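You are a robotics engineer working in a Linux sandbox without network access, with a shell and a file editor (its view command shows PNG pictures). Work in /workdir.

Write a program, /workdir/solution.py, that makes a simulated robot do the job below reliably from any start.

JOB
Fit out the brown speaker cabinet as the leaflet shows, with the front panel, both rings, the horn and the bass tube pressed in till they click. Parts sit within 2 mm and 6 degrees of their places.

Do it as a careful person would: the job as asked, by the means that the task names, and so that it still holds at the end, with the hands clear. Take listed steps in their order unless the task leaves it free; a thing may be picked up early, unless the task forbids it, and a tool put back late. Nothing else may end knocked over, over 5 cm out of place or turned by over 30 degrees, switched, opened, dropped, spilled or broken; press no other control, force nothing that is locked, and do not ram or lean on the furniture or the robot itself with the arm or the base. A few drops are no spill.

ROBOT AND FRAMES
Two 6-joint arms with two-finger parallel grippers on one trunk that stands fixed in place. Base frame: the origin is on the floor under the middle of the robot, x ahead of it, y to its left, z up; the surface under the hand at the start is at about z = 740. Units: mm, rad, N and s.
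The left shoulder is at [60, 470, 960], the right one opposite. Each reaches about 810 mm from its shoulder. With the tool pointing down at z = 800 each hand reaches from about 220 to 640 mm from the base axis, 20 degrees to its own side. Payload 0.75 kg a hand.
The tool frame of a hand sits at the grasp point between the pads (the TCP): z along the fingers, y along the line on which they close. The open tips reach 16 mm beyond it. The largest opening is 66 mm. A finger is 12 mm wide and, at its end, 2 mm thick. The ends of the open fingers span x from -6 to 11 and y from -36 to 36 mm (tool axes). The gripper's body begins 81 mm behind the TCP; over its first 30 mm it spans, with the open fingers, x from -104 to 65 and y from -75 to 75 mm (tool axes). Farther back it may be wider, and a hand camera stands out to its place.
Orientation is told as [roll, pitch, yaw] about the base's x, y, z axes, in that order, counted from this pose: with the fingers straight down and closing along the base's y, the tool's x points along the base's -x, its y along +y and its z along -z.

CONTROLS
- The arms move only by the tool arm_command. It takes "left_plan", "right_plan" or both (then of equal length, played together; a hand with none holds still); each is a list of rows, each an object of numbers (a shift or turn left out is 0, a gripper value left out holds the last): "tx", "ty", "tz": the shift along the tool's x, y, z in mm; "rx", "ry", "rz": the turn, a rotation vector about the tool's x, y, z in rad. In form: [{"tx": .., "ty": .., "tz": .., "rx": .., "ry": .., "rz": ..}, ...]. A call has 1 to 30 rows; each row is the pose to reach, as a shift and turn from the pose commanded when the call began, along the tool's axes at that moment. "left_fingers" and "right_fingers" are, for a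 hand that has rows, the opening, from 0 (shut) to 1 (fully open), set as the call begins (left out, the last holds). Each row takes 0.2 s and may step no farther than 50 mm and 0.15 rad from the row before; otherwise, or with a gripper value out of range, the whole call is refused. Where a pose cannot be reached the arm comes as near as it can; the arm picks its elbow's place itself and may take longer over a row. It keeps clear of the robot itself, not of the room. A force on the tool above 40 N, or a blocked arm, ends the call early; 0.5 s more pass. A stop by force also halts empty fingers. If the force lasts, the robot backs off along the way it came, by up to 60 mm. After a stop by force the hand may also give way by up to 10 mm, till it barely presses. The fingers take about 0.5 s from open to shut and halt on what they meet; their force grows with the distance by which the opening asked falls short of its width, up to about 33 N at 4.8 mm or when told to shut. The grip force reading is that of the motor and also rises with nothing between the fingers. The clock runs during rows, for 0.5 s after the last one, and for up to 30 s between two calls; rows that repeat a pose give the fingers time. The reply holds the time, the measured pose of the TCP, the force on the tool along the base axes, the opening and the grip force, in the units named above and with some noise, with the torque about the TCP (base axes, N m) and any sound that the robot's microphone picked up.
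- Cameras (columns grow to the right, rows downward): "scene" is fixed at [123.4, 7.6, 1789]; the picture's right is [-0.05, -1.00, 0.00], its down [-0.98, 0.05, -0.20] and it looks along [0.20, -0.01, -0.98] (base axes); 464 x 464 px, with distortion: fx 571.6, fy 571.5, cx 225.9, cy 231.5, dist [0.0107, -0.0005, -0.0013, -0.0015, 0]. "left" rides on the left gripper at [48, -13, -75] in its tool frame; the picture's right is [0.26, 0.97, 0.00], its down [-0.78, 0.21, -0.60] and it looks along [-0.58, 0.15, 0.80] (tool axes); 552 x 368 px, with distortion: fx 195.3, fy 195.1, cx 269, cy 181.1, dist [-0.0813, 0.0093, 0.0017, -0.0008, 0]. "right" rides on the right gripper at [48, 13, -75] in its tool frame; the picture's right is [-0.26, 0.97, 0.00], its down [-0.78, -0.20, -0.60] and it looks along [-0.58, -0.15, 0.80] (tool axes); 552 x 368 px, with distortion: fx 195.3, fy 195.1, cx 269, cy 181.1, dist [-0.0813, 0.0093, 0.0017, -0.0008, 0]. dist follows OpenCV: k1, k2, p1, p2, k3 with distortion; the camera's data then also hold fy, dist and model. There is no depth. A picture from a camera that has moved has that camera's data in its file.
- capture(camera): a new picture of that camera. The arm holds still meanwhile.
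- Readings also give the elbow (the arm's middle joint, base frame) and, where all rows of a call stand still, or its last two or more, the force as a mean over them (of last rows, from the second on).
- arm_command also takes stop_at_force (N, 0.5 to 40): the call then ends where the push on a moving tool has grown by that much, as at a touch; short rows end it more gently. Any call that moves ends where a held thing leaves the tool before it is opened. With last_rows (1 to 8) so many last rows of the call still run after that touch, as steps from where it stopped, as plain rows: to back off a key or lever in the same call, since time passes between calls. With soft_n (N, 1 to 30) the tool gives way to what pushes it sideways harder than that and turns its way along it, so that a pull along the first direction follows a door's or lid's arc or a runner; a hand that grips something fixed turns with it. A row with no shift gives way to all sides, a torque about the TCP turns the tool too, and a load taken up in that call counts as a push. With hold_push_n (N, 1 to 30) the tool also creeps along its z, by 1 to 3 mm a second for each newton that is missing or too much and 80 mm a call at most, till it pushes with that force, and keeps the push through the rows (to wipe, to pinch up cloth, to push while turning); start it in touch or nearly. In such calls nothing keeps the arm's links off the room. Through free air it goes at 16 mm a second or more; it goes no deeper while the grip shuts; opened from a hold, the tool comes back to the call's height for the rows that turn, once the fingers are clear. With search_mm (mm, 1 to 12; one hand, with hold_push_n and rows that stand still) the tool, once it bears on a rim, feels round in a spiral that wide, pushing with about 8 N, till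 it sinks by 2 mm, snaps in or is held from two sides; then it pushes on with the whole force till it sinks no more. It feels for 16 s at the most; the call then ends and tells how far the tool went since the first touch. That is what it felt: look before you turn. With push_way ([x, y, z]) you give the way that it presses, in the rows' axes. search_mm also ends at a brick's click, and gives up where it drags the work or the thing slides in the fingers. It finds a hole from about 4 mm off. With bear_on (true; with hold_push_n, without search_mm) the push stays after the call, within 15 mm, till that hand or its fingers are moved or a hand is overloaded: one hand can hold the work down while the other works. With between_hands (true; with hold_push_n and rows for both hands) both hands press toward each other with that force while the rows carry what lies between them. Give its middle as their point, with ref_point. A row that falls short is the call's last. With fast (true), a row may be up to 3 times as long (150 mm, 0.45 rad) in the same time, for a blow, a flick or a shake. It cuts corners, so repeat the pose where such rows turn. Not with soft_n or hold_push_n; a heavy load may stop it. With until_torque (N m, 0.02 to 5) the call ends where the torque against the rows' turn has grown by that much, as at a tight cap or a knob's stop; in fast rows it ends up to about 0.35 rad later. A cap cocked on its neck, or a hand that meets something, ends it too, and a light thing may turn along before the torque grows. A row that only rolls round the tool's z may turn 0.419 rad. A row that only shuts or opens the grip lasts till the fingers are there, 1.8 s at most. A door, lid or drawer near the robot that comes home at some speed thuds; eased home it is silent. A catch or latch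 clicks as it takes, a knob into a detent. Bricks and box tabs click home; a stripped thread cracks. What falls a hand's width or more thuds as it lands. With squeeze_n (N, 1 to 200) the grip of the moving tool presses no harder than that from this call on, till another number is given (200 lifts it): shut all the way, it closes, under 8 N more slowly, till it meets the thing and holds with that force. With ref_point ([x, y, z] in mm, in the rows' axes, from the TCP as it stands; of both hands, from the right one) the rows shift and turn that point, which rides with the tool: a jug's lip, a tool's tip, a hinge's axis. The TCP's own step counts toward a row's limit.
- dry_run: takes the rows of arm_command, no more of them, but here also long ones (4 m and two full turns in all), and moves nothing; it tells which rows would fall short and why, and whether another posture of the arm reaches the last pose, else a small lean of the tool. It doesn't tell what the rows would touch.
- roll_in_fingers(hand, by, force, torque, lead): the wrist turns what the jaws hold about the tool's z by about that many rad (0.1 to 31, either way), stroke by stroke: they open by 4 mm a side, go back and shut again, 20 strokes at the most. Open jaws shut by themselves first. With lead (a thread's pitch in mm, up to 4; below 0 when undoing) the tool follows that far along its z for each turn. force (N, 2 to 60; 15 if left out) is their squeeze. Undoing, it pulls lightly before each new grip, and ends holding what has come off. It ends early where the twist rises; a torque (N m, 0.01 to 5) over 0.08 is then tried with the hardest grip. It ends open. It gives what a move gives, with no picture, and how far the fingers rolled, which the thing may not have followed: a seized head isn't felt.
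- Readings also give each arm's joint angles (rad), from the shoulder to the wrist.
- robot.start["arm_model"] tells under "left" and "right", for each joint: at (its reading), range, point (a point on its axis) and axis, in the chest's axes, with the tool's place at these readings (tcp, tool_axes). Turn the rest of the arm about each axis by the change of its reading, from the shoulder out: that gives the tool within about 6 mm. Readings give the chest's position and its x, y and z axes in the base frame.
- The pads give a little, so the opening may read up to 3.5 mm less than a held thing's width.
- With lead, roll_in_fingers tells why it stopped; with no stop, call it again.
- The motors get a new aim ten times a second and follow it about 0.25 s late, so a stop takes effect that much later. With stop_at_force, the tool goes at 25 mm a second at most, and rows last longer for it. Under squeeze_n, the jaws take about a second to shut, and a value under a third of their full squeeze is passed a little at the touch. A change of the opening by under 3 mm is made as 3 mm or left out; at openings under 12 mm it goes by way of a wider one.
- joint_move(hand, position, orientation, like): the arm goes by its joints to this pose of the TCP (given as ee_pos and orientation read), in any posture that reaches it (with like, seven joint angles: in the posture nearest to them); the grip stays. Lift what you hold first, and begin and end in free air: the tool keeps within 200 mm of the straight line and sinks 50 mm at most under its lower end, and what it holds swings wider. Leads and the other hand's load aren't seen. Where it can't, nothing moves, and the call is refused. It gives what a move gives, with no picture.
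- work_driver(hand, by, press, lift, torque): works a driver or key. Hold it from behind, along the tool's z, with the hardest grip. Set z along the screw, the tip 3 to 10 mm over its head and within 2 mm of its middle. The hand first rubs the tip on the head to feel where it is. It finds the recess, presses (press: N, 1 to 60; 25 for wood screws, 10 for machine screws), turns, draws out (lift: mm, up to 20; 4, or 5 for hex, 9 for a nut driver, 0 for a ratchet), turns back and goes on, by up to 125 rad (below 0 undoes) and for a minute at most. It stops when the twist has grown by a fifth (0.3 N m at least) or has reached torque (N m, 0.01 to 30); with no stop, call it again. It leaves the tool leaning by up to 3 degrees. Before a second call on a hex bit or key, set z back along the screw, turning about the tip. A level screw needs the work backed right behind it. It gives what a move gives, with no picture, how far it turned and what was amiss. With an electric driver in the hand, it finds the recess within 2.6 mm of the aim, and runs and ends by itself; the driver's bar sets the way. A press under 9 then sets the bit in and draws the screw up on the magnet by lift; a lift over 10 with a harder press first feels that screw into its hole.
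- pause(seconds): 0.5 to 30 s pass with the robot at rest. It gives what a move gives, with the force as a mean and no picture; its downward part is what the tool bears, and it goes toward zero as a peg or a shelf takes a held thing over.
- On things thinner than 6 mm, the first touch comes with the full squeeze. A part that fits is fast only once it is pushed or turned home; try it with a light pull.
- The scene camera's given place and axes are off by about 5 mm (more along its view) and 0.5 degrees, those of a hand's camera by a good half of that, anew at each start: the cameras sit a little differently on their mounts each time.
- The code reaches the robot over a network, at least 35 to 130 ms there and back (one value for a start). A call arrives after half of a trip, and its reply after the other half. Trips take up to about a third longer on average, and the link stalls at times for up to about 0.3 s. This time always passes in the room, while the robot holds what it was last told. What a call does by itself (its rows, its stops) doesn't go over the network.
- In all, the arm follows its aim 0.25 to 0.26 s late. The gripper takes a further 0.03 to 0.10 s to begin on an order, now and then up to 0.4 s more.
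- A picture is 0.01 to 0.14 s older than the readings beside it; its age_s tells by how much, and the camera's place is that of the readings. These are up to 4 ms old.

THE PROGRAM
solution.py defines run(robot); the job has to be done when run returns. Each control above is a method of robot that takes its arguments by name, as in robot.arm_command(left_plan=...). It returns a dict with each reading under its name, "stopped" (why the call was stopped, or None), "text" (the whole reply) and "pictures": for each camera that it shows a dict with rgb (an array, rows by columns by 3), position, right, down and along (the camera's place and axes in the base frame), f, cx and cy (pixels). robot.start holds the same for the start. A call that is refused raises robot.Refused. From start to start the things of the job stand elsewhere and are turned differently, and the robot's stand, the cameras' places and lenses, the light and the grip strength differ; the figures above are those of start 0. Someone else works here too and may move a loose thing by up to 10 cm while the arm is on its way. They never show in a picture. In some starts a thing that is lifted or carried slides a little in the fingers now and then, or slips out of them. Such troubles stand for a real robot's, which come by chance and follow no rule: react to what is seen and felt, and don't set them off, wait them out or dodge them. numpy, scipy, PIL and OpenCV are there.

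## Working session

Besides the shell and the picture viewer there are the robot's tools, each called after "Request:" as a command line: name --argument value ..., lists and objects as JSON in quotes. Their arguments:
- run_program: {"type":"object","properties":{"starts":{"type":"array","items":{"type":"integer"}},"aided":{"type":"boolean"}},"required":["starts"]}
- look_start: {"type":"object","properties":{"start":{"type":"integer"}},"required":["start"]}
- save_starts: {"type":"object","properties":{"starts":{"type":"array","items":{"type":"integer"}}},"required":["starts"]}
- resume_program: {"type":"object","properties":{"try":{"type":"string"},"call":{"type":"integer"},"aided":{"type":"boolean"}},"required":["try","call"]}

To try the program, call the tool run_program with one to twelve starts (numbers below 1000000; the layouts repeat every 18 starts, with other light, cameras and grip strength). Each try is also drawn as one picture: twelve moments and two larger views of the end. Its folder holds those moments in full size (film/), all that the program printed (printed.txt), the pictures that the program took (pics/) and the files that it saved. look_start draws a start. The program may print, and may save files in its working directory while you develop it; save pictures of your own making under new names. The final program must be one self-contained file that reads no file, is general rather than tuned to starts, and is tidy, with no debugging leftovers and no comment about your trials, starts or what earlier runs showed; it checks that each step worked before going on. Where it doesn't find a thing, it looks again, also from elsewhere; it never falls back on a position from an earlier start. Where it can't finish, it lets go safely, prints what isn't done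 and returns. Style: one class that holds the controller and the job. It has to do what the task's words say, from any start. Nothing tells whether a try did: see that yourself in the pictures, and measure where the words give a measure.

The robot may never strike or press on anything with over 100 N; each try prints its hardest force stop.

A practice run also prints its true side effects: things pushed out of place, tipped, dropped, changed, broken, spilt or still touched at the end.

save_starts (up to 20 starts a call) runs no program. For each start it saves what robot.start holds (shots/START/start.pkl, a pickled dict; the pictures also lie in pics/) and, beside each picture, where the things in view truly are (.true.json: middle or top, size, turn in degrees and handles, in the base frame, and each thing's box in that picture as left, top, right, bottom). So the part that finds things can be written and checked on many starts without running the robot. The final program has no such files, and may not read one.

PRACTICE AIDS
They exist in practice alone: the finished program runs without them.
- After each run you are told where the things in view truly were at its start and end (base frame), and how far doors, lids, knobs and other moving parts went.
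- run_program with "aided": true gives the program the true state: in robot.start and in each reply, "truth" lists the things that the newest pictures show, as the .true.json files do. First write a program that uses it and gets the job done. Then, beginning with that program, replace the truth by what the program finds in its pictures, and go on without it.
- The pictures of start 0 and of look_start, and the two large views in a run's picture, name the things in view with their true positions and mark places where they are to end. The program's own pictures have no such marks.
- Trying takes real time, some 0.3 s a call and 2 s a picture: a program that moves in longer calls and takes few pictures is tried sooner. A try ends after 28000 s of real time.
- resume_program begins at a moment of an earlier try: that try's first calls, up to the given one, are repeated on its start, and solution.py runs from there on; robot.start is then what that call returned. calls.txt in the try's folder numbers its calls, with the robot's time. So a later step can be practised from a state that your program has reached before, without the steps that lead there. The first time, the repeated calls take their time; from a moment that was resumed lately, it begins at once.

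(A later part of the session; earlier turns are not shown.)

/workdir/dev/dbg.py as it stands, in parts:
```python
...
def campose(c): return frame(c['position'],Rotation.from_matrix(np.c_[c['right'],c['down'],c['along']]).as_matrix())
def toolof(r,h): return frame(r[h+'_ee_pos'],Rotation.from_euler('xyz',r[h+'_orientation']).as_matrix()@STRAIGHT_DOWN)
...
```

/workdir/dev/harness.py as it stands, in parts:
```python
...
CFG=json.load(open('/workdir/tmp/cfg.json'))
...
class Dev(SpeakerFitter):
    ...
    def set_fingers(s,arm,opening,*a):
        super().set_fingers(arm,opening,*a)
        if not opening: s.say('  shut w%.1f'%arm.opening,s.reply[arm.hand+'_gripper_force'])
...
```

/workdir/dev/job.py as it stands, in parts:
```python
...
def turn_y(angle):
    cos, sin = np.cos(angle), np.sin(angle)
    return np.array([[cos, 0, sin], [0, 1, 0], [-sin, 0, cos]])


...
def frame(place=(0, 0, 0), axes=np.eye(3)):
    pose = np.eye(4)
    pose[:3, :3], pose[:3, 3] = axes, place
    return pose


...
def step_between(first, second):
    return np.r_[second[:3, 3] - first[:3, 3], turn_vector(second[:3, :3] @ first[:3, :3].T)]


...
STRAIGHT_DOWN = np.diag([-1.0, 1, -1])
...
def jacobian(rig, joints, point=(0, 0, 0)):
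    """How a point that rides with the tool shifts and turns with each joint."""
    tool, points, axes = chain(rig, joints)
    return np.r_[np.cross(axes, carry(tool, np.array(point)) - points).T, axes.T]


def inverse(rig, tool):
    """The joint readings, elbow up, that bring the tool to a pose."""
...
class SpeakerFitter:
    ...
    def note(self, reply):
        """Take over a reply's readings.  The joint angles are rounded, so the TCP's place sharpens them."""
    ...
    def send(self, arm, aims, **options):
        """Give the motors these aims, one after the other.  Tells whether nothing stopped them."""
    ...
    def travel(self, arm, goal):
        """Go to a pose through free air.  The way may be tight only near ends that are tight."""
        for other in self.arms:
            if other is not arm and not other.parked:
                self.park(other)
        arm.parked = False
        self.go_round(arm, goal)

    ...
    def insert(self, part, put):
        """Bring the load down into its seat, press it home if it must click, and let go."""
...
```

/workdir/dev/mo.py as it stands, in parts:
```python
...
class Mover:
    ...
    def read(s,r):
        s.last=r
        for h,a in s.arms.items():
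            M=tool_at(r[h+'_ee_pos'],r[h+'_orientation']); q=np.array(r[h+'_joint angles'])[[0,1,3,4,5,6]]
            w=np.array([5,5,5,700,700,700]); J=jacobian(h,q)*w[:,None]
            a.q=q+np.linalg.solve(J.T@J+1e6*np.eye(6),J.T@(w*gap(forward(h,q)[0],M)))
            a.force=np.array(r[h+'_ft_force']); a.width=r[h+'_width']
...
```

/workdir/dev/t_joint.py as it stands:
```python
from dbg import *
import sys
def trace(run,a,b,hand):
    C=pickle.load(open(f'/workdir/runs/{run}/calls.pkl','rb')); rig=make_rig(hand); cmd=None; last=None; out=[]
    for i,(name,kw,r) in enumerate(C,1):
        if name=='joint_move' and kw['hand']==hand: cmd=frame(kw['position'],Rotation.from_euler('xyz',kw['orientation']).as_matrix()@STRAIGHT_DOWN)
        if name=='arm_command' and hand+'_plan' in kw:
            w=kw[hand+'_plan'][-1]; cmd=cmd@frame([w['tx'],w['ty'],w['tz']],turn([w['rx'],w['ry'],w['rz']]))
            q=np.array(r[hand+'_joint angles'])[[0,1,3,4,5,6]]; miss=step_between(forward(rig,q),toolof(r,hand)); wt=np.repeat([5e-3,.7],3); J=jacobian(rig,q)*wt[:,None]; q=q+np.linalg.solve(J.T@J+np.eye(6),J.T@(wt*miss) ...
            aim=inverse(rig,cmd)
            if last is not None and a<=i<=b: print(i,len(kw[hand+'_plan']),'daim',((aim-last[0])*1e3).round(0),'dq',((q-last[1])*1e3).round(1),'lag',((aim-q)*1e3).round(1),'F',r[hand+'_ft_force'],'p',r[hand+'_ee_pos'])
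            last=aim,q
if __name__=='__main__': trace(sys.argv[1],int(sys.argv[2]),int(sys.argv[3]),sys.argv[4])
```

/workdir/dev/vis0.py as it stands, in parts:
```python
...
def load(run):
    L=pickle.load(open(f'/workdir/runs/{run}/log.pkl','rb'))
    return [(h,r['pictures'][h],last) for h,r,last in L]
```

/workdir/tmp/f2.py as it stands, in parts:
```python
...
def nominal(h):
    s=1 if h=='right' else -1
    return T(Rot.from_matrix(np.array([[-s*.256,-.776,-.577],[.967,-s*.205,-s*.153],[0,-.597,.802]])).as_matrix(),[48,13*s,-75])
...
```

```bash
cd /workdir/dev; python3 t_joint.py 020_start36 57 119 left; python3 t_joint.py 020_start38 131 156 left; ls ../runs/020_start40/pics | head -5; cat ../runs/020_start40/pics/$(ls ../runs/020_start40/pics | grep json | tail -1) | head -c 900
```

```text
57 1 daim [-0.  0. -0.  0.  0. -0.] dq [ 0.1 -0.1  0.4 -0.3 -3.2  0.1] lag [  0.5 -21.5  -8.1   1.8   2.   -3.8] F [1.8, -1.3, -0.3] p [467.6, 201.8, 858.9]
59 7 daim [  -4.   75.   30.    3. -102.   -1.] dq [ -4.1  73.1  28.5   3.7 -99.6  -5.9] lag [  0.2 -19.8  -6.3   1.3  -0.2   0.7] F [1.7, -1.4, 0.1] p [469.2, 201.6, 815.1]
61 1 daim [-6. 21. -8.  0.  0.  0.] dq [-0.7  7.8  0.1  1.6  0.9 -0.3] lag [ -5.4  -6.3 -14.4  -0.3  -1.2   1.1] F [-2.5, 1.9, 0.8] p [468.2, 202.5, 811.2]
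62 1 daim [-1.  1. -2.  0. -0. -0.] dq [-1.2  2.7 -0.4 -0.   0.1  0.3] lag [ -5.1  -7.7 -16.3  -0.3  -1.2   0.7] F [-3.2, 2.2, 0.6] p [468.2, 203.1, 810.1]
63 1 daim [  5. -12.  -1.  -0.   0.   0.] dq [-0.2  0.4 -6.6  0.3  4.2 -0.2] lag [  0.2 -19.9 -10.8  -0.6  -5.4   1. ] F [-1.1, 1.2, 0.2] p [469.4, 202.4, 811.6]
64 1 daim [ -0.  16.  26.  -0. -25.   0.] dq [  0.    2.4  16.4  -0.3 -24.8  -0.3] lag [ 0.  -6.7 -0.8 -0.3 -5.7  1.2] F [1.0, 0.5, 0.7] p [468.4, 203.0, 806.1]
65 1 daim [  0.  10.   3.  -0. -12.  -0.] dq [ -0.2   9.4   4.2  -0.3 -12.5   0.2] lag [ 0.2 -6.5 -2.3  0.1 -5.6  1. ] F [-1.0, -0.7, 0.7] p [468.1, 203.3, 800.4]
66 1 daim [ -0.  10.   2.  -0. -13.   0.] dq [  0.9  11.2   2.4  -1.  -15.6   0.4] lag [-0.8 -7.4 -2.3  1.1 -2.7  0.7] F [1.0, -1.2, 1.8] p [468.2, 202.7, 794.3]
67 1 daim [  1. -12. -12.  -0.  -0.   0.] dq [-0.2  0.5 -3.4 -0.6  2.2  1.3] lag [  0.3 -20.  -11.3   1.7  -4.9  -0.7] F [-1.8, 0.9, -0.4] p [468.9, 202.6, 794.9]
68 1 daim [ 0.  0. -0.  0.  0. -0.] dq [-0.1 -0.2 -0.9  0.3  0.4 -1.4] lag [  0.4 -19.7 -10.4   1.4  -5.3   0.8] F [-3.0, 2.2, 0.1] p [469.1, 202.4, 795.3]
69 7 daim [ -0. -43. -10.  -3.  65.   3.] dq [  0.7 -39.5 -13.3  -2.2  59.5  -0.1] lag [ -0.7 -23.4  -7.6   0.1  -0.2   4.3] F [0.4, -0.4, -1.3] p [468.4, 203.5, 818.3]
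71 18 daim [ 488.   96. -388.  -15.  282.  671.] dq [ 487.7   94.5 -385.2  -14.3  284.2  672.2] lag [ -0.8 -22.1 -10.7  -0.9  -2.1   3.5] F [-1.1, 2.3, -0.8] p [322.3, 1.1, 877.4]
73 5 daim [ -4.  25.  10.   9. -35.   4.] dq [ -3.6  20.6  13.9   7.4 -38.4   5. ] lag [ -0.9 -18.1 -14.5   1.2   1.4   3. ] F [-0.1, 0.7, 0.1] p [323.6, -0.4, 862.0]
74 1 daim [-5. 20. -7.  0.  0. -0.] dq [ 0.4  9.1 -3.9 -0.4  1.2  0.2] lag [ -6.7  -6.8 -18.1   1.6   0.2   2.8] F [-2.5, 3.6, -0.1] p [323.4, -0.4, 858.2]
75 1 daim [-0.  1. -1.  0.  0.  0.] dq [-0.1  0.5 -0.1 -0.  -0.4 -0. ] lag [ -6.9  -6.5 -19.2   1.6   0.6   2.8] F [-3.1, 3.2, 0.1] p [323.5, -0.5, 857.9]
76 1 daim [ -0. -13.  -0.  -0.   0.  -0.] dq [-2.1 -0.1 -2.5  1.6 -1.4 -0.5] lag [ -5.  -19.6 -16.8   0.    2.    3.3] F [-0.3, 0.5, -0.1] p [324.7, -1.0, 858.6]
77 1 daim [ 10. -13.  13.   0.   0.   0.] dq [-0.6  0.2 -0.6  0.1  7.5  1.7] lag [  5.5 -33.2  -3.6  -0.1  -5.5   1.6] F [-0.1, -1.4, -1.7] p [324.4, 0.4, 858.7]
78 1 daim [  1.  30. -18.   0.   0.   0.] dq [ 0.5  3.5  0.   0.1 -6.8  0.6] lag [  5.6  -6.9 -21.7  -0.2   1.2   1. ] F [-2.9, 5.0, 0.0] p [324.5, -0.6, 856.8]
80 1 daim [  1. -30.  19.  -0.  -0.   0.] dq [ 0.7 -1.8  8.2  0.4 -3.9 -0.4] lag [  5.5 -35.3 -11.   -0.6   5.2   1.4] F [3.9, -5.2, -0.1] p [323.5, 0.3, 855.4]
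81 1 daim [-6. -3. -9.  0.  0.  0.] dq [-0.3 -0.4 -1.3  0.1  3.7 -0.2] lag [ -0.  -38.2 -18.8  -0.6   1.5   1.5] F [-0.3, 0.2, -2.4] p [323.5, 0.7, 856.0]
82 1 daim [ 6.  1. -4. -0.  0.  0.] dq [  0.2  -0.  -11.    0.2   7.2   0.2] lag [  5.5 -37.5 -11.4  -0.9  -5.7   1.3] F [0.4, -2.0, -1.1] p [324.1, -0.8, 859.2]
83 1 daim [ -6.  -7.  24.   0. -14.  -0.] dq [  0.5  -6.5  16.2  -0.4 -18.4   0.3] lag [ -0.8 -37.9  -4.   -0.4  -1.8   1.1] F [2.8, -6.2, -1.6] p [323.9, -0.8, 857.9]
84 1 daim [ 1. -1.  1.  0.  0.  0.] dq [-0.4 -0.6  1.2  0.3 -0.5 -0.1] lag [  0.2 -37.9  -3.9  -0.7  -1.3   1.2] F [2.8, -6.4, -0.9] p [323.9, -0.7, 857.9]
86 1 daim [-0. -2.  2.  0. -0.  0.] dq [ 0.1 -4.6  5.4  0.  -1.6  0. ] lag [ -0.3 -35.1  -6.9  -0.8   0.3   1.2] F [2.4, -5.9, -1.4] p [323.5, -0.1, 858.8]
87 1 daim [ 0. 28. -4.  0. -0.  0.] dq [ 0.1  0.3  2.1 -0.3 -4.6  0.1] lag [ -0.3  -7.4 -13.3  -0.5   4.9   1. ] F [-0.6, 2.6, 1.4] p [323.6, -0.3, 858.1]
88 1 daim [  0.   6. -17.   0.  12.  -0.] dq [-0.1  3.5 -1.6  0.2  6.8 -0.2] lag [ -0.1  -4.6 -28.3  -0.6  10.6   1.2] F [-2.9, 5.3, -0.9] p [323.1, 0.8, 856.6]
89 1 daim [ -0. -33.   5.  -0.   0.  -0.] dq [ 0.2 -3.6 -3.9 -1.8  9.6 -0.4] lag [ -0.4 -34.1 -19.7   1.1   1.    1.5] F [1.4, -2.2, -2.3] p [323.1, 1.4, 859.8]
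90 1 daim [  6.  35. -10.   0.  -0.   0.] dq [  1.3   8.6 -10.7  -0.2   0.8   2.7] lag [  4.7  -7.9 -18.5   1.4   0.2  -1.2] F [-1.9, 5.1, -0.3] p [323.5, -0.7, 858.1]
92 1 daim [-11.   8.  -5.  -0.   0.   0.] dq [-0.  11.  -9.2 -0.2  1.1 -2.7] lag [ -6.3 -10.7 -13.9   1.6  -0.9   1.5] F [-1.8, 2.8, 1.0] p [324.1, -1.6, 855.0]
93 1 daim [  6. -32.  31.  -0. -23.   0.] dq [ -0.1  -1.    7.5   2.1 -11.3   0.1] lag [ -0.2 -41.9   9.9  -0.5 -12.9   1.4] F [3.5, -5.6, -0.8] p [323.9, -2.0, 853.2]
94 1 daim [-7.  2.  2.  0. -4.  0.] dq [-1.   0.3  7.4 -0.9 -8.7 -2.1] lag [ -6.  -40.3   4.7   0.4  -8.3   3.5] F [2.3, -5.4, -1.0] p [324.4, -1.3, 850.9]
95 1 daim [ 6. 37. -9.  0.  0.  0.] dq [-0.4  2.7  2.  -1.4 -4.7  2.7] lag [ 0.1 -6.4 -6.   1.9 -3.6  0.8] F [-1.5, 3.9, 0.7] p [324.7, -1.2, 848.9]
96 1 daim [  6. -32.   5.  -0.   0.   0.] dq [ 2.3  1.5  2.1  0.2 -2.7 -0.5] lag [  4.2 -40.   -2.9   1.7  -0.9   1.3] F [2.0, -6.6, -1.6] p [323.6, -1.7, 847.5]
97 1 daim [-11.  -3.   4.  -0.  -0.  -0.] dq [-0.4 -1.6  0.9  1.9  2.6  0.3] lag [ -6.7 -41.2   0.3  -0.3  -3.6   0.9] F [2.3, -4.0, -1.0] p [323.1, -1.1, 848.1]
98 1 daim [-1.  0. -1.  0.  0. -0.] dq [-2.1  0.3 -0.5 -0.2  1.1  1. ] lag [ -5.8 -41.2  -0.3  -0.1  -4.7  -0.1] F [2.1, -4.1, -1.2] p [324.1, -0.5, 848.0]
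99 1 daim [11. -0. -0.  0.  0. -0.] dq [ 2.4 -0.5  0.2 -2.5 -1.3  0.7] lag [  3.1 -41.   -0.8   2.5  -3.4  -0.7] F [2.7, -4.8, -1.1] p [323.5, -1.1, 848.3]
100 1 daim [-10.  -1.   2.   0.   0.  -0.] dq [ 0.2 -4.3  5.6  4.6  1.  -0.3] lag [ -7.1 -37.9  -4.4  -2.1  -4.4  -0.5] F [0.0, -2.3, -2.1] p [322.1, -0.5, 848.9]
102 1 daim [ -3.  33. -17.   0.   0.  -0.] dq [-2.7  3.3 -2.2 -1.4 -6.6 -0. ] lag [ -7.   -8.1 -19.   -0.7   2.2  -0.5] F [-2.3, 4.1, -0.8] p [324.3, -1.1, 847.8]
103 1 daim [  6. -35.  23.  -0.   0.  -0.] dq [-0.1  0.2  0.2 -0.3  7.3  0.2] lag [ -1.2 -42.8   3.4  -0.4  -5.1  -0.6] F [2.4, -4.9, -1.7] p [323.7, 0.3, 847.7]
104 1 daim [  6.  18. -23.  -0.   0.   0.] dq [-0.1 -0.1 -0.4  0.1 -5.6 -0.2] lag [  4.6 -24.2 -19.   -0.5   0.6  -0.4] F [-0.5, 0.9, -1.6] p [324.3, -0.8, 847.8]
105 1 daim [  0. -19.  23.   0.   0.   0.] dq [ 0.1 -7.2 13.   0.3 -8.   0.2] lag [  4.7 -35.7  -9.2  -0.8   8.5  -0.6] F [2.7, -7.0, -1.4] p [323.5, 0.4, 848.0]
107 1 daim [-6. -5.  8.  0. -0.  0.] dq [-0.  -1.1  0.5 -0.7  5.  -0.4] lag [ -1.1 -39.1  -1.8  -0.    3.5  -0.2] F [2.8, -5.8, -1.2] p [323.2, 1.4, 848.4]
108 1 daim [  6.  34. -21.   0.   0.  -0.] dq [ -0.1   7.1 -11.    0.4   8.1  -1.3] lag [  5.2 -12.6 -11.5  -0.5  -4.6   1.1] F [-3.1, 5.0, -0.6] p [323.6, 0.6, 847.7]
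109 1 daim [  0. -35.  24.  -0. -13.  -0.] dq [  0.3  -9.4  15.1   0.4 -14.   -0.3] lag [  4.9 -38.6  -2.3  -0.8  -3.5   1.4] F [3.2, -5.5, -1.1] p [323.1, 0.9, 848.4]
110 1 daim [ -6.  30. -16.   0.  -0.   0.] dq [ 0.1  0.1 -1.  -0.2 -3.   0.1] lag [ -1.   -8.3 -16.9  -0.6  -0.5   1.3] F [-1.6, 4.3, 0.7] p [323.5, 0.1, 848.6]
111 1 daim [  0. -16.  17.  -0.   0.   0.] dq [ 0.2 -0.2  5.4 -0.6 -3.3 -0.5] lag [ -1.1 -24.   -5.2  -0.1   2.8   1.8] F [2.5, -3.6, 0.9] p [323.1, 0.9, 847.2]
113 1 daim [  0.  21. -14.   0.   0.   0.] dq [-0.1  4.2 -0.1  0.2  0.1 -0. ] lag [ -0.7  -7.  -18.7  -0.2   2.8   1.8] F [-2.9, 4.4, 0.5] p [322.9, 1.4, 845.0]
114 1 daim [-0.  6. -3.  0.  0. -0.] dq [ 0.2  4.5 -2.   0.2 -0.2  0.1] lag [ -1.1  -5.7 -19.6  -0.4   3.    1.7] F [-1.9, 4.6, 0.9] p [322.8, 1.2, 843.1]
115 1 daim [-6.  5. -2.  0. -0.  0.] dq [-0.6  8.1 -5.7  0.3  1.7  0.4] lag [ -6.3  -9.2 -16.   -0.7   1.3   1.3] F [-3.4, 4.3, 0.4] p [323.2, 1.0, 840.4]
116 1 daim [  5. -32.  27.  -0. -21.   0.] dq [ -0.3  -6.   12.6   1.  -15.8  -0.6] lag [ -0.5 -34.9  -2.   -1.7  -4.2   1.8] F [2.5, -4.9, 0.5] p [323.3, 0.8, 839.9]
117 1 daim [ -0.  32. -16.   0.   0.  -0.] dq [ 0.9 -0.3  1.9 -0.8 -7.2  0.5] lag [ -1.8  -2.6 -20.3  -0.9   2.9   1.3] F [-3.9, 5.5, 2.8] p [323.3, -0.2, 839.5]
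118 1 daim [0. 0. 0. 0. 0. 0.] dq [ 0.2  8.  -7.  -1.1  4.2  0.1] lag [ -2.  -10.6 -13.4   0.2  -1.2   1.2] F [-3.3, 5.4, 0.9] p [323.6, -0.3, 837.2]
119 9 daim [  1. -59. -57.   2. 109.  -6.] dq [ -0.2 -44.8 -64.7   0.1 107.9  -5.2] lag [ -0.7 -24.8  -5.4   2.   -0.4   0.7] F [-0.7, 0.3, -0.2] p [324.3, -0.6, 880.3]
132 1 daim [  1. -33.  42.   0. -32.  -0.] dq [ -0.1  -2.5  18.3   3.9 -23.2  -1.2] lag [  6.5 -41.6   5.8   0.2  -8.7   0.5] F [3.9, -6.9, -0.1] p [290.2, -12.5, 845.7]
133 1 daim [-13.  17.   4.  -0.  -9.  -0.] dq [ -0.8  -1.   10.8  -1.2 -15.6  -0.3] lag [ -6.1 -23.2  -0.6   1.5  -2.5   0.9] F [1.6, -3.7, 0.4] p [290.9, -12.4, 843.0]
134 1 daim [  6.  19. -20.   0.  -0.  -0.] dq [-0.8  9.2 -8.4  1.   1.9 -0.2] lag [  0.9 -13.9 -12.6   0.4  -4.4   1.1] F [-2.7, 6.4, 0.0] p [291.6, -13.1, 840.5]
135 1 daim [  6. -24.  26.  -0. -12.  -0.] dq [ 0.4  0.2  7.2  1.  -8.3  0.3] lag [  6.1 -38.3   5.9  -0.6  -8.1   0.8] F [2.7, -5.2, -1.1] p [291.0, -12.8, 838.3]
136 1 daim [ -6.  33. -26.   0.  -0.  -0.] dq [-0.   3.6  0.3 -0.7 -6.  -0.1] lag [  0.1  -8.9 -20.    0.1  -2.1   0.9] F [-3.1, 6.4, -0.6] p [291.5, -13.3, 836.2]
137 1 daim [-0.  2. 20. -0. -0.  0.] dq [ 0.3  0.7  4.  -0.1 -3.2  0. ] lag [-0.2 -7.5 -4.1  0.2  1.1  0.9] F [0.7, -1.4, 1.2] p [291.1, -12.9, 834.8]
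138 1 daim [  0.   2. -15.   0.  -0.   0.] dq [ 0.1  2.6  0.6 -0.1  0.1  0. ] lag [  0.   -8.  -20.1   0.4   1.    0.9] F [-2.2, 3.9, -0.3] p [290.8, -12.4, 833.2]
139 1 daim [  0.  -3.  28.   0. -17.   0.] dq [ -0.2   0.3   8.9   0.2 -13.4  -0.2] lag [  0.3 -11.4  -0.9   0.2  -2.4   1. ] F [-0.9, 0.7, 1.3] p [291.0, -12.3, 830.6]
140 1 daim [ -0.   7. -21.  -0.   0.   0.] dq [ 0.2  7.6 -8.6  0.6  2.8  0.1] lag [ -0.1 -12.  -12.9  -0.4  -5.2   1. ] F [-3.5, 6.0, 0.4] p [291.2, -13.3, 828.9]
141 1 daim [-6.  6. -5.  0. -0.  0.] dq [-0.4  3.8 -3.4 -0.4 -3.2 -0.2] lag [ -5.8 -10.  -14.6   0.   -1.9   1.2] F [-2.3, 2.1, 0.8] p [292.1, -14.2, 827.8]
142 1 daim [ 6.  1. 18.  0.  0. -0.] dq [ 0.6  0.4  7.3  0.2 -7.1 -0.1] lag [-0.5 -9.2 -3.6 -0.2  5.1  1.3] F [0.1, -2.3, 1.7] p [291.4, -13.6, 825.5]
143 1 daim [-6.  2.  4. -0.  0.  0.] dq [-0.4  2.2  1.6 -0.6  5.5  0.5] lag [-5.9 -9.3 -1.3  0.4 -0.3  0.8] F [-0.2, 0.1, 1.6] p [290.8, -11.9, 824.0]
144 1 daim [  6. -15.  11.   0. -21.   0.] dq [ -0.    0.2   4.5   0.  -10.9  -0.4] lag [  0.1 -24.4   5.6   0.4 -10.4   1.2] F [1.2, -3.9, 0.4] p [291.3, -12.6, 822.5]
145 1 daim [ -0.  20. -27.   0.   0.  -0.] dq [ 0.5  2.1  0.6  0.1 -8.5  0.5] lag [ -0.4  -6.6 -21.9   0.3  -1.9   0.6] F [-2.6, 5.1, 0.8] p [291.7, -13.7, 821.2]
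146 1 daim [-6. -1. 23.  0. -0.  0.] dq [-0.6  2.8  7.2  1.4 -7.4 -0.3] lag [ -5.6 -10.4  -6.   -1.1   5.5   1. ] F [0.4, -2.8, 0.7] p [291.2, -12.7, 817.6]
147 1 daim [ -1.   5. -14.  -0.   0.  -0.] dq [-0.1  6.5 -9.3 -0.2 12.1  0.1] lag [ -6.1 -11.5 -11.1  -0.9  -6.6   0.9] F [-3.0, 5.4, 1.2] p [291.0, -12.3, 816.8]
148 1 daim [  6. -26.  23.   0. -16.  -0.] dq [ -0.2   0.3  10.5  -1.1 -16.8  -0.2] lag [  0.3 -37.9   1.7   0.2  -5.5   1.1] F [2.6, -6.8, -1.4] p [291.4, -12.1, 813.6]
149 1 daim [ -0.  34. -25.   0.   0.   0.] dq [ 1.2  4.5 -4.1 -0.3 -3.   0.3] lag [ -1.1  -8.2 -18.8   0.5  -2.4   0.7] F [-3.0, 5.1, 0.9] p [291.4, -13.2, 812.4]
150 1 daim [-5.  2. 10.  0.  0. -0.] dq [-0.9  5.2 -1.  -0.2  1.  -0.2] lag [ -5.5 -11.6  -8.1   0.7  -3.4   1. ] F [-2.9, 2.8, 1.2] p [291.6, -12.6, 809.8]
151 1 daim [  6. -25.  19.   0. -15.  -0.] dq [  0.1   0.2   8.9   0.1 -13.7  -0.4] lag [  0.  -37.2   2.3   0.6  -4.6   1.4] F [3.2, -5.2, -0.5] p [291.7, -12.6, 807.2]
152 1 daim [  0.  32. -23.  -0.   0.  -0.] dq [ 0.8  0.2  0.  -2.2 -3.5  0.4] lag [ -0.7  -4.9 -20.8   2.8  -1.2   0.9] F [-2.2, 3.3, 1.1] p [292.0, -13.1, 807.0]
153 1 daim [ 1. -1. 12.  0.  0.  0.] dq [-0.3  5.1  1.5  0.6 -2.  -0.3] lag [  0.4 -11.6 -10.6   2.2   0.9   1.2] F [-2.1, 2.5, 1.0] p [291.7, -12.3, 803.9]
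154 1 daim [ 6.  3. -9. -0.  0. -0.] dq [ 0.2  5.4 -8.8 -0.   8.9  0.3] lag [  6.1 -14.2 -10.6   2.2  -8.    0.9] F [-3.2, 6.2, 0.3] p [291.6, -12.5, 803.4]
155 1 daim [ 0. -0.  0.  0. -0.  0.] dq [ 2.2  0.6 -1.6 -1.9 -4.9  3.5] lag [  3.9 -14.8  -9.    4.1  -3.1  -2.6] F [0.4, 0.7, 1.3] p [291.4, -13.9, 803.6]
156 9 daim [ -4. -69. -35.  -6. 100.   7.] dq [ -0.5 -58.5 -32.6  -3.7  94.6   5.4] lag [  0.6 -25.2 -11.5   1.4   1.8  -0.7] F [1.8, -3.6, 0.1] p [291.2, -12.8, 844.3]
000_left.json
000_left.png
000_right.json
000_right.png
000_scene.json
{"position": [330.0, -141.0, 970.2], "right": [-0.9579, 0.2656, -0.1093], "down": [0.2467, 0.9556, 0.161], "along": [0.1472, 0.1272, -0.9809], "f": 195.3, "cx": 269.0, "cy": 181.1, "fy": 195.1, "dist": [-0.0813, 0.0093, 0.0017, -0.0008, 0], "model": "radial", "age_s": 0.114}
```

```bash
cd /workdir/dev; cat > ../tmp/c5.py <<'E'
import sys; sys.path.insert(0,'/workdir/dev')
from dbg import *
for run in ('020_start40','020_start36'):
    C=pickle.load(open(f'/workdir/runs/{run}/calls.pkl','rb')); F=sorted(glob.glob(f'/workdir/runs/{run}/pics/*.json')); F=[f for f in F if 'true' not in f and '/000_' not in f]
    caps=[i for i,c in enumerate(C) if c[0]=='capture']; print(len(caps),len(F),C[caps[0]][2].keys())
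    M={}
    for i,f in zip(caps,F):
        h=C[i][1]['camera']; r=C[i-1][2]; c=json.load(open(f)); T=inv(toolof(r,h))@campose(c); M.setdefault(h,T)
        print(i+1,h,len(C[i-1][1][h+'_plan']),(step_between(M[h],T)*[1,1,1,1e3,1e3,1e3]).round(1),c['age_s'])
E
python3 ../tmp/c5.py; cat ../tmp/dyn.py | head -60
```

```text
31 31 dict_keys(['stopped', 'text', 'taken', 'truth'])
6 right 12 [0. 0. 0. 0. 0. 0.] 0.107
9 right 15 [ 0.1 -0.4  0.7  2.8  1.7 -2.8] 0.125
11 right 20 [ 0.2 -1.1 -0.1  1.6  2.6 -1.1] 0.122
13 right 16 [ 0.2 -0.7  0.2  0.9  3.1 -1.4] 0.109
16 right 21 [ 0.2  0.3  0.6 -0.4 -0.6 -3.5] 0.113
19 right 20 [ 0.4 -0.5  0.6  3.2  3.6 -2.3] 0.119
22 right 7 [ 0.2  0.3  0.2 -0.4  1.4 -1.2] 0.107
24 right 20 [ 0.4  0.5  0.2 -2.4 -0.  -0.6] 0.124
26 right 21 [ 0.1 -0.1  0.3  1.3 -0.1 -1.1] 0.109
29 right 1 [ 0.  -0.7  0.2 -0.1  3.3  0.2] 0.124
34 left 4 [0. 0. 0. 0. 0. 0.] 0.118
36 left 11 [ 0.4  0.  -0.   1.4 -0.5  1.8] 0.092
38 left 15 [-0.4 -0.1 -0.1  2.1  0.5  1.1] 0.12
41 left 15 [ 0.2 -0.6 -0.3  0.3  1.2  1.6] 0.123
44 left 5 [ 1.2 -0.6 -0.1 -0.3  2.2  0.5] 0.114
47 left 2 [-0.4 -0.4 -0.4  2.7 -0.3  0.7] 0.112
50 left 5 [-0.5 -1.2 -0.4  1.1  2.7  1.6] 0.103
53 left 3 [-0.8 -0.5  0.3  1.   0.7 -0.3] 0.105
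55 left 14 [-0.5 -0.7  0.2  1.6  2.5  0.4] 0.118
58 left 18 [ 1.2 -0.4 -0.1 -1.7  2.8 -0.3] 0.121
61 left 14 [-0.2 -0.6 -0.1  0.7  1.1  2.1] 0.102
64 left 16 [ 1.  -0.9  0.2 -1.7  1.7  0.9] 0.101
72 right 1 [ 0.6 -0.  -0.1 -3.7  2.7 -1.6] 0.127
74 right 6 [ 0.9 -0.   0.5 -2.8  0.5 -2.7] 0.1
88 right 7 [ 1.1  0.3  0.3 -3.6  2.  -1.9] 0.097
92 right 12 [ 0.1 -0.8  0.2 -1.   2.3 -0.1] 0.098
99 right 1 [ 0.  -0.8 -0.4 -0.7  3.3 -0.2] 0.113
105 right 1 [-0.  -0.8  0.1  0.4  1.9  0.4] 0.119
115 right 1 [ 0.1 -0.6 -0.2  0.2  2.9  0.4] 0.11
121 right 1 [-0.1 -1.1 -0.  -0.7  1.8 -0. ] 0.119
127 right 9 [-0.1 -0.5 -0.2  0.8  3.   0.5] 0.114
31 31 dict_keys(['stopped', 'text', 'taken', 'truth'])
6 right 9 [0. 0. 0. 0. 0. 0.] 0.046
9 right 13 [-0.1  0.4 -0.2  0.6 -0.4  1. ] 0.048
11 right 16 [ 0.2  0.8  0.4 -0.1  0.3  0.7] 0.029
13 right 18 [-0.3  0.4 -0.7  0.6  1.1  1. ] 0.046
16 right 19 [ 0.1 -0.3 -0.3 -0.1  0.4 -0.2] 0.039
18 right 17 [-0.2 -0.2 -0.1 -0.7  1.8 -0.2] 0.055
20 right 21 [ 0.2 -0.1 -0.1 -0.4  0.7  0.5] 0.051
23 right 15 [-0.2  0.7  0.2  1.3 -0.5  0.1] 0.052
25 right 18 [ 0.2  0.1  0.  -0.2 -0.4  1. ] 0.055
28 right 1 [-0.2 -0.2 -0.  -0.4  1.5  1.2] 0.029
32 left 4 [0. 0. 0. 0. 0. 0.] 0.034
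35 left 13 [-1.2  0.4  0.4  0.4  2.6  1.6] 0.051
37 left 17 [-0.6  0.7  0.2 -4.3  1.3 -1.5] 0.057
39 left 18 [-1.1  0.2 -0.2 -0.9  2.6  0.7] 0.03
42 left 17 [ 0.4 -0.2  0.3  0.   0.6  1.4] 0.055
45 left 18 [-0.9  0.9 -0.1 -0.4  2.5  1.4] 0.054
48 left 9 [ 0.1 -0.3 -0.3 -0.7  1.5  0.4] 0.039
50 left 20 [ 0.2  0.2  0.2 -0.3  2.   0.3] 0.045
52 left 16 [ 0.  -0.5 -0.4  0.2  2.3  1. ] 0.043
54 left 19 [ 0.  -0.2 -0.3 -2.7  0.  -3.1] 0.042
58 left 1 [-1.   0.3 -0.3 -0.9  1.8  1.9] 0.027
60 left 7 [-0.7  0.2 -0.1 -0.3  2.3  1.2] 0.038
70 left 7 [-0.7  0.4 -0.3 -0.2  2.9 -0.1] 0.043
72 left 18 [-0.6  0.3 -0.   0.3  1.3  1.4] 0.03
79 left 1 [-0.7  0.3 -0.3 -0.5  1.7  1.9] 0.051
85 left 1 [-0.9  0.3 -0.2 -0.1  3.3  1. ] 0.042
91 left 1 [-0.6  0.4  0.3  1.2  3.   3.2] 0.033
101 left 1 [-0.8  0.1 -0.4 -0.3  2.8  1.2] 0.056
106 left 1 [-0.9  0.2 -0.5 -1.3  2.6  1. ] 0.056
112 left 1 [-0.4 -0.   0.3  0.4  2.5 -0.1] 0.046
120 left 9 [-0.9  0.1 -0.1  0.5  3.7  0.4] 0.042
import sys; sys.path.insert(0,'/workdir/dev')
from lib0 import *
st,L=pickle.load(open('runs/005_start1/dyn.pkl','rb'))
k=Kin(st,'right')
for tag,h,cmd,r in L:
    if h!='right' or tag in('x',): continue
    q=qread(r,h); qc=k.ik(*cmd,q); qm=k.ik(np.array(r[h+'_ee_pos']),RR(r[h+'_orientation']),q)
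    J=k.fk(q)[2]; w=np.r_[np.array(r[h+'_ft_force'])/1000,r[h+'_ft_torque']]
    print(tag,np.round((qc-q)*1000).astype(int),'q',np.round(q*1000).astype(int),'tau',np.round(-J.T@w,2), np.abs(qm-q).max().round(4))
```

```bash
cd /workdir/dev; python3 - <<'E'
s=open('t_joint.py').read()
s=s.replace("""'F',r[hand+'_ft_force'],'p',r[hand+'_ee_pos'])""","""'tau/K',(-jacobian(rig,q).T@np.r_[r[hand+'_ft_force'],np.multiply(r[hand+'_ft_torque'],1e3)]/JOINT_STIFFNESS*1e3).round(1),'t%.2f'%r['clock'])""")
open('t_joint.py','w').write(s)
E
python3 t_joint.py 020_start40 68 112 right; sed -n 66,76p ../runs/020_start40/calls.txt
```

```text
68 22 daim [  831.   753. -1009.   179.    -5.  1714.] dq [ 829.9  751.7 -996.9  179.5   -4.2 1705.6] lag [ -0.9  -6.3 -20.7   2.7  -0.7   7.2] tau/K [ -2.3  -2.6  -6.8  -0.1 -12.1   0.5] t223.80
69 22 daim [ 500.  614. -524.  138. -234.  945.] dq [ 496.6  620.9 -532.6  132.5 -226.9  960.2] lag [  2.9 -13.2 -11.7   7.9  -7.9  -7.8] tau/K [ -3.4  -1.6  -5.2  -1.7 -14.4  -0.7] t228.70
70 3 daim [-3.  5.  2.  1. -6. -2.] dq [ -0.1  15.4 -10.    3.9  -5.2  -7. ] lag [ -0.2 -23.5   0.5   5.2  -9.2  -3.2] tau/K [-1.8 -0.5 -0.9 -1.1 -2.5 -0.5] t229.90
71 1 daim [ 0.  0. -0. -0.  0.  0.] dq [ -0.1   0.3  14.1  -0.3 -13.9  -3.3] lag [ -0.2 -23.8 -13.6   5.5   4.7   0.1] tau/K [-0.3  1.2  4.7 -1.1 12.3  0.3] t230.90
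73 6 daim [   2.   27.   77.   19. -110.  -38.] dq [ -0.7  28.4  57.7  22.7 -95.9 -37.1] lag [  2.4 -24.7   5.7   1.7  -9.7  -0.6] tau/K [ 1.4  2.9  3.  -0.2  4.7 -0.5] t232.90
75 1 daim [  5.  23. -25.  -0.   0.   0.] dq [ 1.1 11.6 -5.6  0.5 -2.1 -0.3] lag [  6.7 -13.1 -13.7   1.2  -7.7  -0.3] tau/K [ -0.7  -2.6  -6.7   1.4 -15.8   0.3] t233.90
76 1 daim [ 1.  1. -3.  0. -0.  0.] dq [ 1.8  1.2 -2.9  0.1 -3.4  0.6] lag [  5.7 -13.1 -14.2   1.   -4.3  -1. ] tau/K [ -2.3  -0.8  -4.6  -0.3 -12.9   0.1] t234.80
77 1 daim [-3. 13. -7.  0. -0.  0.] dq [ 0.1  4.6 -0.4  0.8 -7.8 -2.4] lag [  2.2  -5.1 -20.7   0.3   3.6   1.5] tau/K [ -3.9   0.2  -3.   -2.  -10.   -0.3] t235.60
78 1 daim [ 4.  2.  5. -0.  0.  0.] dq [ 0.2  5.8 -1.3  2.4  4.3 -2.5] lag [  5.9  -9.2 -14.6  -2.1  -0.7   4. ] tau/K [ 0.3  2.6  0.1  0.4 -3.8  0.4] t236.40
79 1 daim [ -4.   4.  24.   0. -15.  -0.] dq [ 0.4 10.2 -0.7 -7.1 -3.8  8.4] lag [  2.  -15.2   9.9   5.  -11.5  -4.4] tau/K [-0.2  3.3  2.3 -1.3  1.5 -0.1] t237.10
80 1 daim [ 6.  7.  0. -0. -8.  0.] dq [  3.2   3.2  12.5   4.7 -15.4  -5.5] lag [  4.6 -11.1  -2.3   0.3  -4.3   1. ] tau/K [ 2.7  3.2  3.   1.2  4.1 -0.3] t237.90
81 1 daim [ -8.   1. -21.  -0.   0.   0.] dq [ 0.5  5.3 -3.7  1.9 -6.6 -1.7] lag [ -3.9 -15.8 -19.8  -1.7   2.3   2.7] tau/K [ -2.9  -2.1  -4.9  -1.4 -11.5  -0.4] t238.90
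82 1 daim [ -2. -16.   4.   0.  -0.  -0.] dq [-0.1 -0.2  4.1 -1.9 -3.9  0.6] lag [ -6.1 -31.6 -19.6   0.2   6.2   2.1] tau/K [ 1.7  0.3  6.1 -0.3 16.5  0.4] t239.60
83 1 daim [-1. -5.  2.  0. -0. -0.] dq [-0.  -1.2  1.7 -0.3  3.4  0. ] lag [ -6.6 -35.1 -19.    0.5   2.8   2.1] tau/K [-1.4 -1.9 -0.2 -1.   1.9  0.3] t240.40
84 1 daim [-1. -0. -4. -0.  0.  0.] dq [-3.3  0.2 -9.1 -0.9 11.8  0.7] lag [ -4.2 -35.8 -14.4   1.4  -9.    1.4] tau/K [ 0.3 -3.8 -3.6  1.2 -4.7  0. ] t241.20
85 1 daim [ 10.  22. -12.   0.   0.   0.] dq [  0.1  -0.3 -12.   -2.   -1.7   2. ] lag [  5.5 -13.3 -14.2   3.3  -7.3  -0.6] tau/K [ -0.   -2.5  -5.4   1.6 -12.    0.2] t242.00
86 1 daim [ 0. -0.  0. -0.  0.  0.] dq [ 1.2  0.1  0.1 -0.1 -8.   0.4] lag [  4.3 -13.3 -14.3   3.4   0.6  -0.9] tau/K [ 0.   1.4  1.4 -0.3  1.8  0.1] t242.90
87 7 daim [ -4. -47.  -3. -17.  48.  25.] dq [  0.3 -27.9  -5.4 -13.7  45.4  19.1] lag [ -0.1 -32.8 -11.9   0.    3.    4.7] tau/K [-0.3  0.6  5.8 -2.2 16.2 -0.4] t244.90
89 22 daim [  61. -231.   78. -224.  439. -929.] dq [  57.2 -224.2   69.5 -222.3  445.3 -919.9] lag [  4.1 -39.8  -3.6  -1.6  -3.1  -4. ] tau/K [ 2.1 -1.4  1.7  1.4  7.8 -0.6] t250.40
90 22 daim [  103.  -175.   332.  -334.   371. -1845.] dq [  102.4  -176.8   323.2  -329.7   366.6 -1843.4] lag [  4.5 -38.1   5.   -6.    1.1  -5.4] tau/K [ 0.1 -0.7  5.8  1.2 15.7 -0.1] t255.30
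91 12 daim [   6.   41.   91.  -26.  -77. -155.] dq [  10.1   22.4  100.5  -31.6  -72.5 -164.9] lag [  0.  -19.9  -4.3   0.1  -3.8   4.8] tau/K [ 0.9 -1.9 -2.9  0.1 -3.4  0.3] t258.30
93 5 daim [ -4.  19.  44.   7. -66.   3.] dq [ -3.   15.6  53.3   7.1 -69.9   9.5] lag [ -0.6 -16.9 -13.8  -0.3  -0.   -1.8] tau/K [ 0.9 -1.5 -4.2 -0.3 -7.6 -0.5] t260.20
94 1 daim [ -7.  19. -19.   0.  -0.   0.] dq [ -0.9  10.7 -15.7   0.3  -1.8  -1.4] lag [ -6.4  -8.3 -17.2  -0.6   1.8  -0.3] tau/K [ -0.3  -2.8  -7.7  -4.7 -13.5  -0.7] t260.90
95 1 daim [ -1. -22.  25.  -0.   0.  -0.] dq [-3.   1.5  6.8  0.8  0.3 -0.2] lag [ -4.  -31.4   1.   -1.4   1.5  -0.2] tau/K [-1.4  0.4  5.5  0.3 12.   0.6] t261.70
96 1 daim [ 10.  -2. -21.   0.   0.  -0.] dq [ 1.6 -0.2 -7.8  1.1  3.4  0.4] lag [  5.  -32.8 -12.4  -2.5  -1.9  -0.6] tau/K [ 1.4 -3.4 -2.3  0.7  0.6 -0.4] t262.60
97 1 daim [-11.   1.  18.  -0.   0.   0.] dq [ 0.1 -1.1 15.  -0.  -8.8 -0.6] lag [ -6.  -30.6  -9.5  -2.5   6.9   0.1] tau/K [-1.7 -0.6  5.5 -1.3 12.7 -0.3] t263.40
98 1 daim [ -0.  -5. -11.   0.   0.   0.] dq [-3.  -0.7 -5.6  0.5  4.7  0.4] lag [ -3.3 -35.3 -15.2  -3.    2.2  -0.3] tau/K [-0.9 -2.2 -1.3 -1.6  1.2  0.3] t264.10
100 1 daim [11.  2. -6. -0.  0. -0.] dq [ 2.6 -0.3 -2.  -0.4 -4.5 -0. ] lag [  4.8 -33.2 -18.8  -2.5   6.6  -0.3] tau/K [ 0.2 -2.3 -0.1 -0.1  3.2  0.3] t265.20
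101 1 daim [ -5.  29. -11.   0.  11.   0.] dq [  0.2   3.6 -10.9  -1.2   8.9   0. ] lag [ -0.1  -7.4 -18.9  -1.3   8.4  -0.3] tau/K [ 1.1 -1.  -4.8 -1.3 -9.1  0.3] t265.90
102 1 daim [  6. -27.  22.   0.  -0.   0.] dq [ 1.6  0.5  0.8 -0.4  9.1  0. ] lag [  3.9 -34.4   2.1  -0.9  -0.7  -0.4] tau/K [-0.5 -0.2  4.2  0.7 10.1  0. ] t266.70
103 1 daim [-10.  29. -24.   0.   0.   0.] dq [-0.1  2.2 -1.3  0.  -4.6  0. ] lag [ -5.9  -7.6 -20.9  -1.    3.9  -0.4] tau/K [  0.8   0.6  -4.2  -0.6 -11.3  -0.6] t267.50
104 1 daim [ -0. -27.  21.   0.  -0.   0.] dq [-1.2 -0.2  0.9  0.2  2.5 -0.3] lag [ -4.9 -34.1  -0.7  -1.1   1.4  -0.1] tau/K [-0.9  0.3  5.3  1.1 11.5  1.3] t268.30
106 1 daim [  5.  26.   8.   0. -17.   0.] dq [ -0.5   0.9   8.5   1.3 -18.2  -0. ] lag [ 0.2 -9.  -1.  -2.5  2.9 -0.1] tau/K [0.1 3.2 3.  2.3 1.4 1.1] t269.30
107 1 daim [ -0.   8. -18.   0.   0.  -0.] dq [-0.2  8.3 -3.2 -0.1  1.8  0.1] lag [ -0.   -9.6 -15.9  -2.3   1.1  -0.2] tau/K [ 0.4 -2.1 -5.4 -1.1 -9.2 -0.3] t270.10
108 1 daim [-0.  9. -6.  0. -0.  0.] dq [-0.1  6.1 -1.5 -0.1 -4.4 -0.2] lag [ -0.2  -6.4 -20.   -2.3   5.5   0.1] tau/K [  2.7  -1.5  -6.3   2.  -12.3  -0.7] t270.90
109 1 daim [-0.  2. 10.  0.  0. -0.] dq [ 0.3  6.7 -2.1  0.4  2.7  0.5] lag [ -0.6 -10.6  -7.4  -2.7   2.8  -0.4] tau/K [ 1.  -0.2 -2.7  0.3 -5.9  0.2] t271.60
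110 1 daim [ -5. -24.  -2.  -0.   0.   0.] dq [ 0.1  0.5 -1.5 -1.9  2.2 -1.3] lag [ -5.8 -34.9  -8.1  -0.7   0.7   0.9] tau/K [ 0.7 -2.9 -1.5 -0.5  2.6 -0.4] t272.40
111 1 daim [  5.  -9.  22.  -0. -18.  -0.] dq [ -0.1  -7.7  15.4  -0.2 -17.3   0.2] lag [ -0.3 -35.7  -1.8  -0.5   0.2   0.7] tau/K [-1.3 -0.2  6.   0.6 13.6  0.5] t273.20
112 1 daim [ 5. -2.  2.  0.  0.  0.] dq [ 2.  -4.8  7.4 -1.4 -5.6 -0.1] lag [  3.2 -32.8  -7.3   0.9   5.8   0.8] tau/K [ 0.2  0.4  7.4  2.9 16.1 -0.3] t274.00
66 217.8 s arm_command
67 218.7 s arm_command
68 223.8 s arm_command
69 228.7 s arm_command
70 229.9 s arm_command
71 230.9 s arm_command
72 230.9 s capture
73 232.9 s arm_command
74 233.0 s capture
75 233.9 s arm_command
76 234.8 s arm_command
```

```bash
cd /workdir; cat >> dev/harness.py <<'E'
if CFG.get('exp'): exec(open(CFG['exp']).read())
E
cat > tmp/e1.py <<'E'
def work(s):
    arm=s.arms[0]; np.set_printoptions(precision=1,suppress=True)
    s.travel(arm,frame([420,-100,900],turn_y(-0.3)@STRAIGHT_DOWN))
    def series(n):
        P0=None
        for k in range(n):
            r=s.robot.capture(camera='right'); P=campose(r['pictures']['right']); q=inverse(arm.nominal,P@inv(arm.nominal.mount))
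            if P0 is None: P0,q0=P,q
            print('  cap',r.get('taken'),(q-q0)*1e3)
    def pauses(n):
        for k in range(n):
            s.note(s.robot.pause(seconds=0.5)); print('  pause %.2f'%s.reply['clock'],(arm.aim-arm.joints)*1e3)
    print('after travel',(arm.aim-arm.joints)*1e3); series(8); pauses(5)
    for d in ([0,.03,0,0,0,0],[0,0,.025,0,0,0],[0,-.04,-.03,0,0,0]):
        s.send(arm,[arm.aim+d]); print('step',d,(arm.aim-arm.joints)*1e3); series(5); pauses(3)
    for d in ([0,.03,0,0,0,0],[0,0,.025,0,0,0],[0,-.04,-.03,0,0,0]):
        s.send(arm,np.linspace(arm.aim,arm.aim+d,7)[1:]); print('ramp',d,(arm.aim-arm.joints)*1e3); pauses(3)
    for k in range(4):
        s.send(arm,[arm.aim]); print('same',(arm.aim-arm.joints)*1e3)
    for o in (20,66,20,66):
        s.set_fingers(arm,o); print('fingers',(arm.aim-arm.joints)*1e3)
Dev.work=work
E
echo '{"state":"/workdir/runs/020_start40/state_64.pkl","exp":"/workdir/tmp/e1.py"}' > tmp/cfg.json; ls runs/020_start40/*.pkl | head -3
```

```text
runs/020_start40/calls.pkl
runs/020_start40/state_127.pkl
runs/020_start40/state_64.pkl
```

Request:
resume_program --try "020_start40" --call 64

```text
start 40: the program ran to its end; ended at 238 s after 65 calls; force stops 0; side effects: none; picture: runs/021_start40/film.png
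truly, at the start (base frame, mm): brown speaker cabinet middle [408.0, -143.0, 771.0], turned -93.0 degrees; green crossover board middle [298.0, 31.0, 751.0], turned -49.0 degrees; foam block middle [535.0, 155.0, 758.0], turned -144.0 degrees; cabinet brace middle [477.0, 61.0, 768.0], turned -99.0 degrees; cabinet brace middle [524.0, 53.0, 768.0], turned -99.0 degrees; woofer middle [293.0, -350.0, 756.0], turned 70.0 degrees; woofer middle [519.0, -353.0, 756.0], turned -142.0 degrees; tweeter middle [326.0, -419.0, 752.0], turned 106.0 degrees; grey front panel middle [429.0, -266.0, 748.0], turned -88.0 degrees; silver trim ring middle [322.0, -45.0, 745.0], turned -94.0 degrees; silver trim ring middle [421.0, -33.0, 745.0], turned 65.0 degrees; red tweeter horn middle [518.0, -40.0, 747.0], turned 96.0 degrees; black bass tube middle [395.0, 80.0, 754.0], turned -109.0 degrees; brace stand middle [500.0, 57.0, 748.0], turned -99.0 degrees; black heat sink middle [375.0, 245.0, 758.0], turned -82.0 degrees; red fuse middle [310.0, 295.0, 756.0], turned -90.0 degrees
truly, at the end (base frame, mm): brown speaker cabinet middle [408.0, -143.0, 771.0], turned -93.0 degrees; green crossover board middle [298.0, 31.0, 751.0], turned -49.0 degrees; foam block middle [535.0, 155.0, 758.0], turned -144.0 degrees; cabinet brace middle [477.0, 61.0, 768.0], turned -99.0 degrees; cabinet brace middle [524.0, 53.0, 768.0], turned -99.0 degrees; woofer middle [293.0, -350.0, 756.0], turned 70.0 degrees; woofer middle [519.0, -353.0, 756.0], turned -142.0 degrees; tweeter middle [326.0, -419.0, 752.0], turned 106.0 degrees; grey front panel middle [429.0, -266.0, 748.0], turned -88.0 degrees; silver trim ring middle [322.0, -45.0, 745.0], turned -94.0 degrees; silver trim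 ring middle [421.0, -33.0, 745.0], turned 65.0 degrees; red tweeter horn middle [518.0, -40.0, 747.0], turned 96.0 degrees; black bass tube middle [395.0, 80.0, 754.0], turned -109.0 degrees; speaker leaflet middle [631.0, -120.0, 887.0], turned -90.0 degrees; brace stand middle [500.0, 57.0, 748.0], turned -99.0 degrees; mixer chassis middle [375.0, 580.0, 764.0], turned -90.0 degrees
 -0.6  -4.2  -2.1]
  pause 198.80 [ -1.5 -15.9  -5.2  -0.7  -4.2  -2.2]
  pause 199.80 [ -1.5 -16.1  -5.3  -0.7  -4.1  -2.2]
  pause 200.90 [ -1.5 -16.1  -5.3  -0.7  -4.1  -2.2]
  pause 201.90 [ -1.5 -16.2  -5.3  -0.7  -4.   -2.2]
step [0, 0.03, 0, 0, 0, 0] [-1.7 -9.7 -4.9 -1.1 -0.8 -2.3]
  cap  [0. 0. 0. 0. 0. 0.]
  cap  [ 0.   1.3 -0.4  0.3  1.7 -0.1]
  cap  [ 0.5  1.2 -0.5  0.8  2.9 -0.1]
  cap  [ 0.5  1.3 -0.7  0.8  3.2 -0.1]
  cap  [ 0.5  1.3 -0.8  0.8  3.3 -0.2]
  pause 204.10 [ -1.2 -13.1  -4.1  -2.8  -6.2  -2. ]
  pause 205.20 [ -1.3 -13.3  -4.   -2.8  -6.1  -2. ]
  pause 206.30 [ -1.3 -13.3  -4.   -2.8  -6.1  -2. ]
step [0, 0, 0.025, 0, 0, 0] [ -1.7 -13.8   0.2  -2.6  -1.5  -1.7]
  cap  [0. 0. 0. 0. 0. 0.]
  cap  [ 0.1 -0.   0.4  0.  -0.3  0.1]
  cap  [ 0.1  0.1  0.5 -0.  -0.5  0.2]
  cap  [ 0.1  0.1  0.5 -0.  -0.5  0.2]
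  cap  [ 0.1  0.2  0.4  0.  -0.3  0.1]
  pause 208.70 [ -1.5 -14.1  -3.   -2.8   1.2  -1.9]
  pause 209.70 [ -1.6 -14.4  -3.   -2.5   0.9  -2. ]
  pause 210.80 [ -1.6 -14.5  -3.2  -2.5   0.9  -2. ]
step [0, -0.04, -0.03, 0, 0, 0] [ -1.6 -33.9 -12.2  -2.9  -5.5  -1.9]
  cap  [0. 0. 0. 0. 0. 0.]
  cap  [-0.1 -0.7  0.1  0.  -1.3 -0. ]
  cap  [ 0.  -0.6  0.   0.  -1.7  0.1]
  cap  [-0.1 -0.5 -0.2  0.  -1.9 -0.1]
  cap  [-0.1 -0.5 -0.1 -0.  -2.  -0. ]
  pause 213.10 [ -1.3 -31.6 -11.8  -2.3  -0.6  -1.7]
  pause 214.10 [ -1.2 -30.6 -12.1  -2.6  -0.7  -2.2]
  pause 215.20 [ -1.1 -30.8 -11.   -2.7  -0.8  -2.1]
ramp [0, 0.03, 0, 0, 0, 0] [ -1.5  -4.6 -10.7  -3.    0.9  -2.4]
  pause 218.00 [ -1.5  -5.4 -10.5  -2.7   0.9  -1.9]
  pause 219.10 [ -1.5  -5.2 -11.5  -2.6   1.7  -2. ]
  pause 220.10 [ -1.6  -5.3 -11.6  -2.7   1.6  -2. ]
ramp [0, 0, 0.025, 0, 0, 0] [-1.  -8.5 -4.5 -3.1  2.9 -2.3]
  pause 222.90 [-1.  -8.6 -4.8 -2.9  0.6 -2.3]
  pause 224.00 [-0.8 -8.8 -5.3 -2.9  0.6 -2.3]
  pause 225.10 [-0.9 -8.5 -6.5 -2.9  1.1 -2.4]
ramp [0, -0.04, -0.03, 0, 0, 0] [ -1.1 -34.5 -17.5  -6.1  -3.3   5. ]
  pause 227.90 [ -1.1 -33.4 -17.5  -5.8  -2.8   5.1]
  pause 229.00 [ -0.6 -33.5 -16.1  -6.   -3.3   4.7]
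  pause 230.00 [ -0.6 -33.  -15.7  -5.9  -2.9   5.1]
same [ -0.8 -32.8 -15.4  -6.   -2.9   5.1]
same [ -0.8 -32.5 -15.1  -5.9  -2.9   5.1]
same [ -0.7 -32.5 -14.2  -6.2  -3.    5. ]
same [ -0.8 -31.8 -13.6  -6.3  -3.1   6.4]
fingers [ -0.3 -30.5 -13.5  -4.6   3.3   5. ]
fingers [ -0.  -29.6 -13.7  -4.7   2.3   1.6]
fingers [  0.  -29.1 -13.7  -4.9   2.4   1.7]
fingers [ -0.1 -28.9 -13.4  -4.5   2.6   1.6]
 129   238s pictures 22 real 48 cpu 1
```

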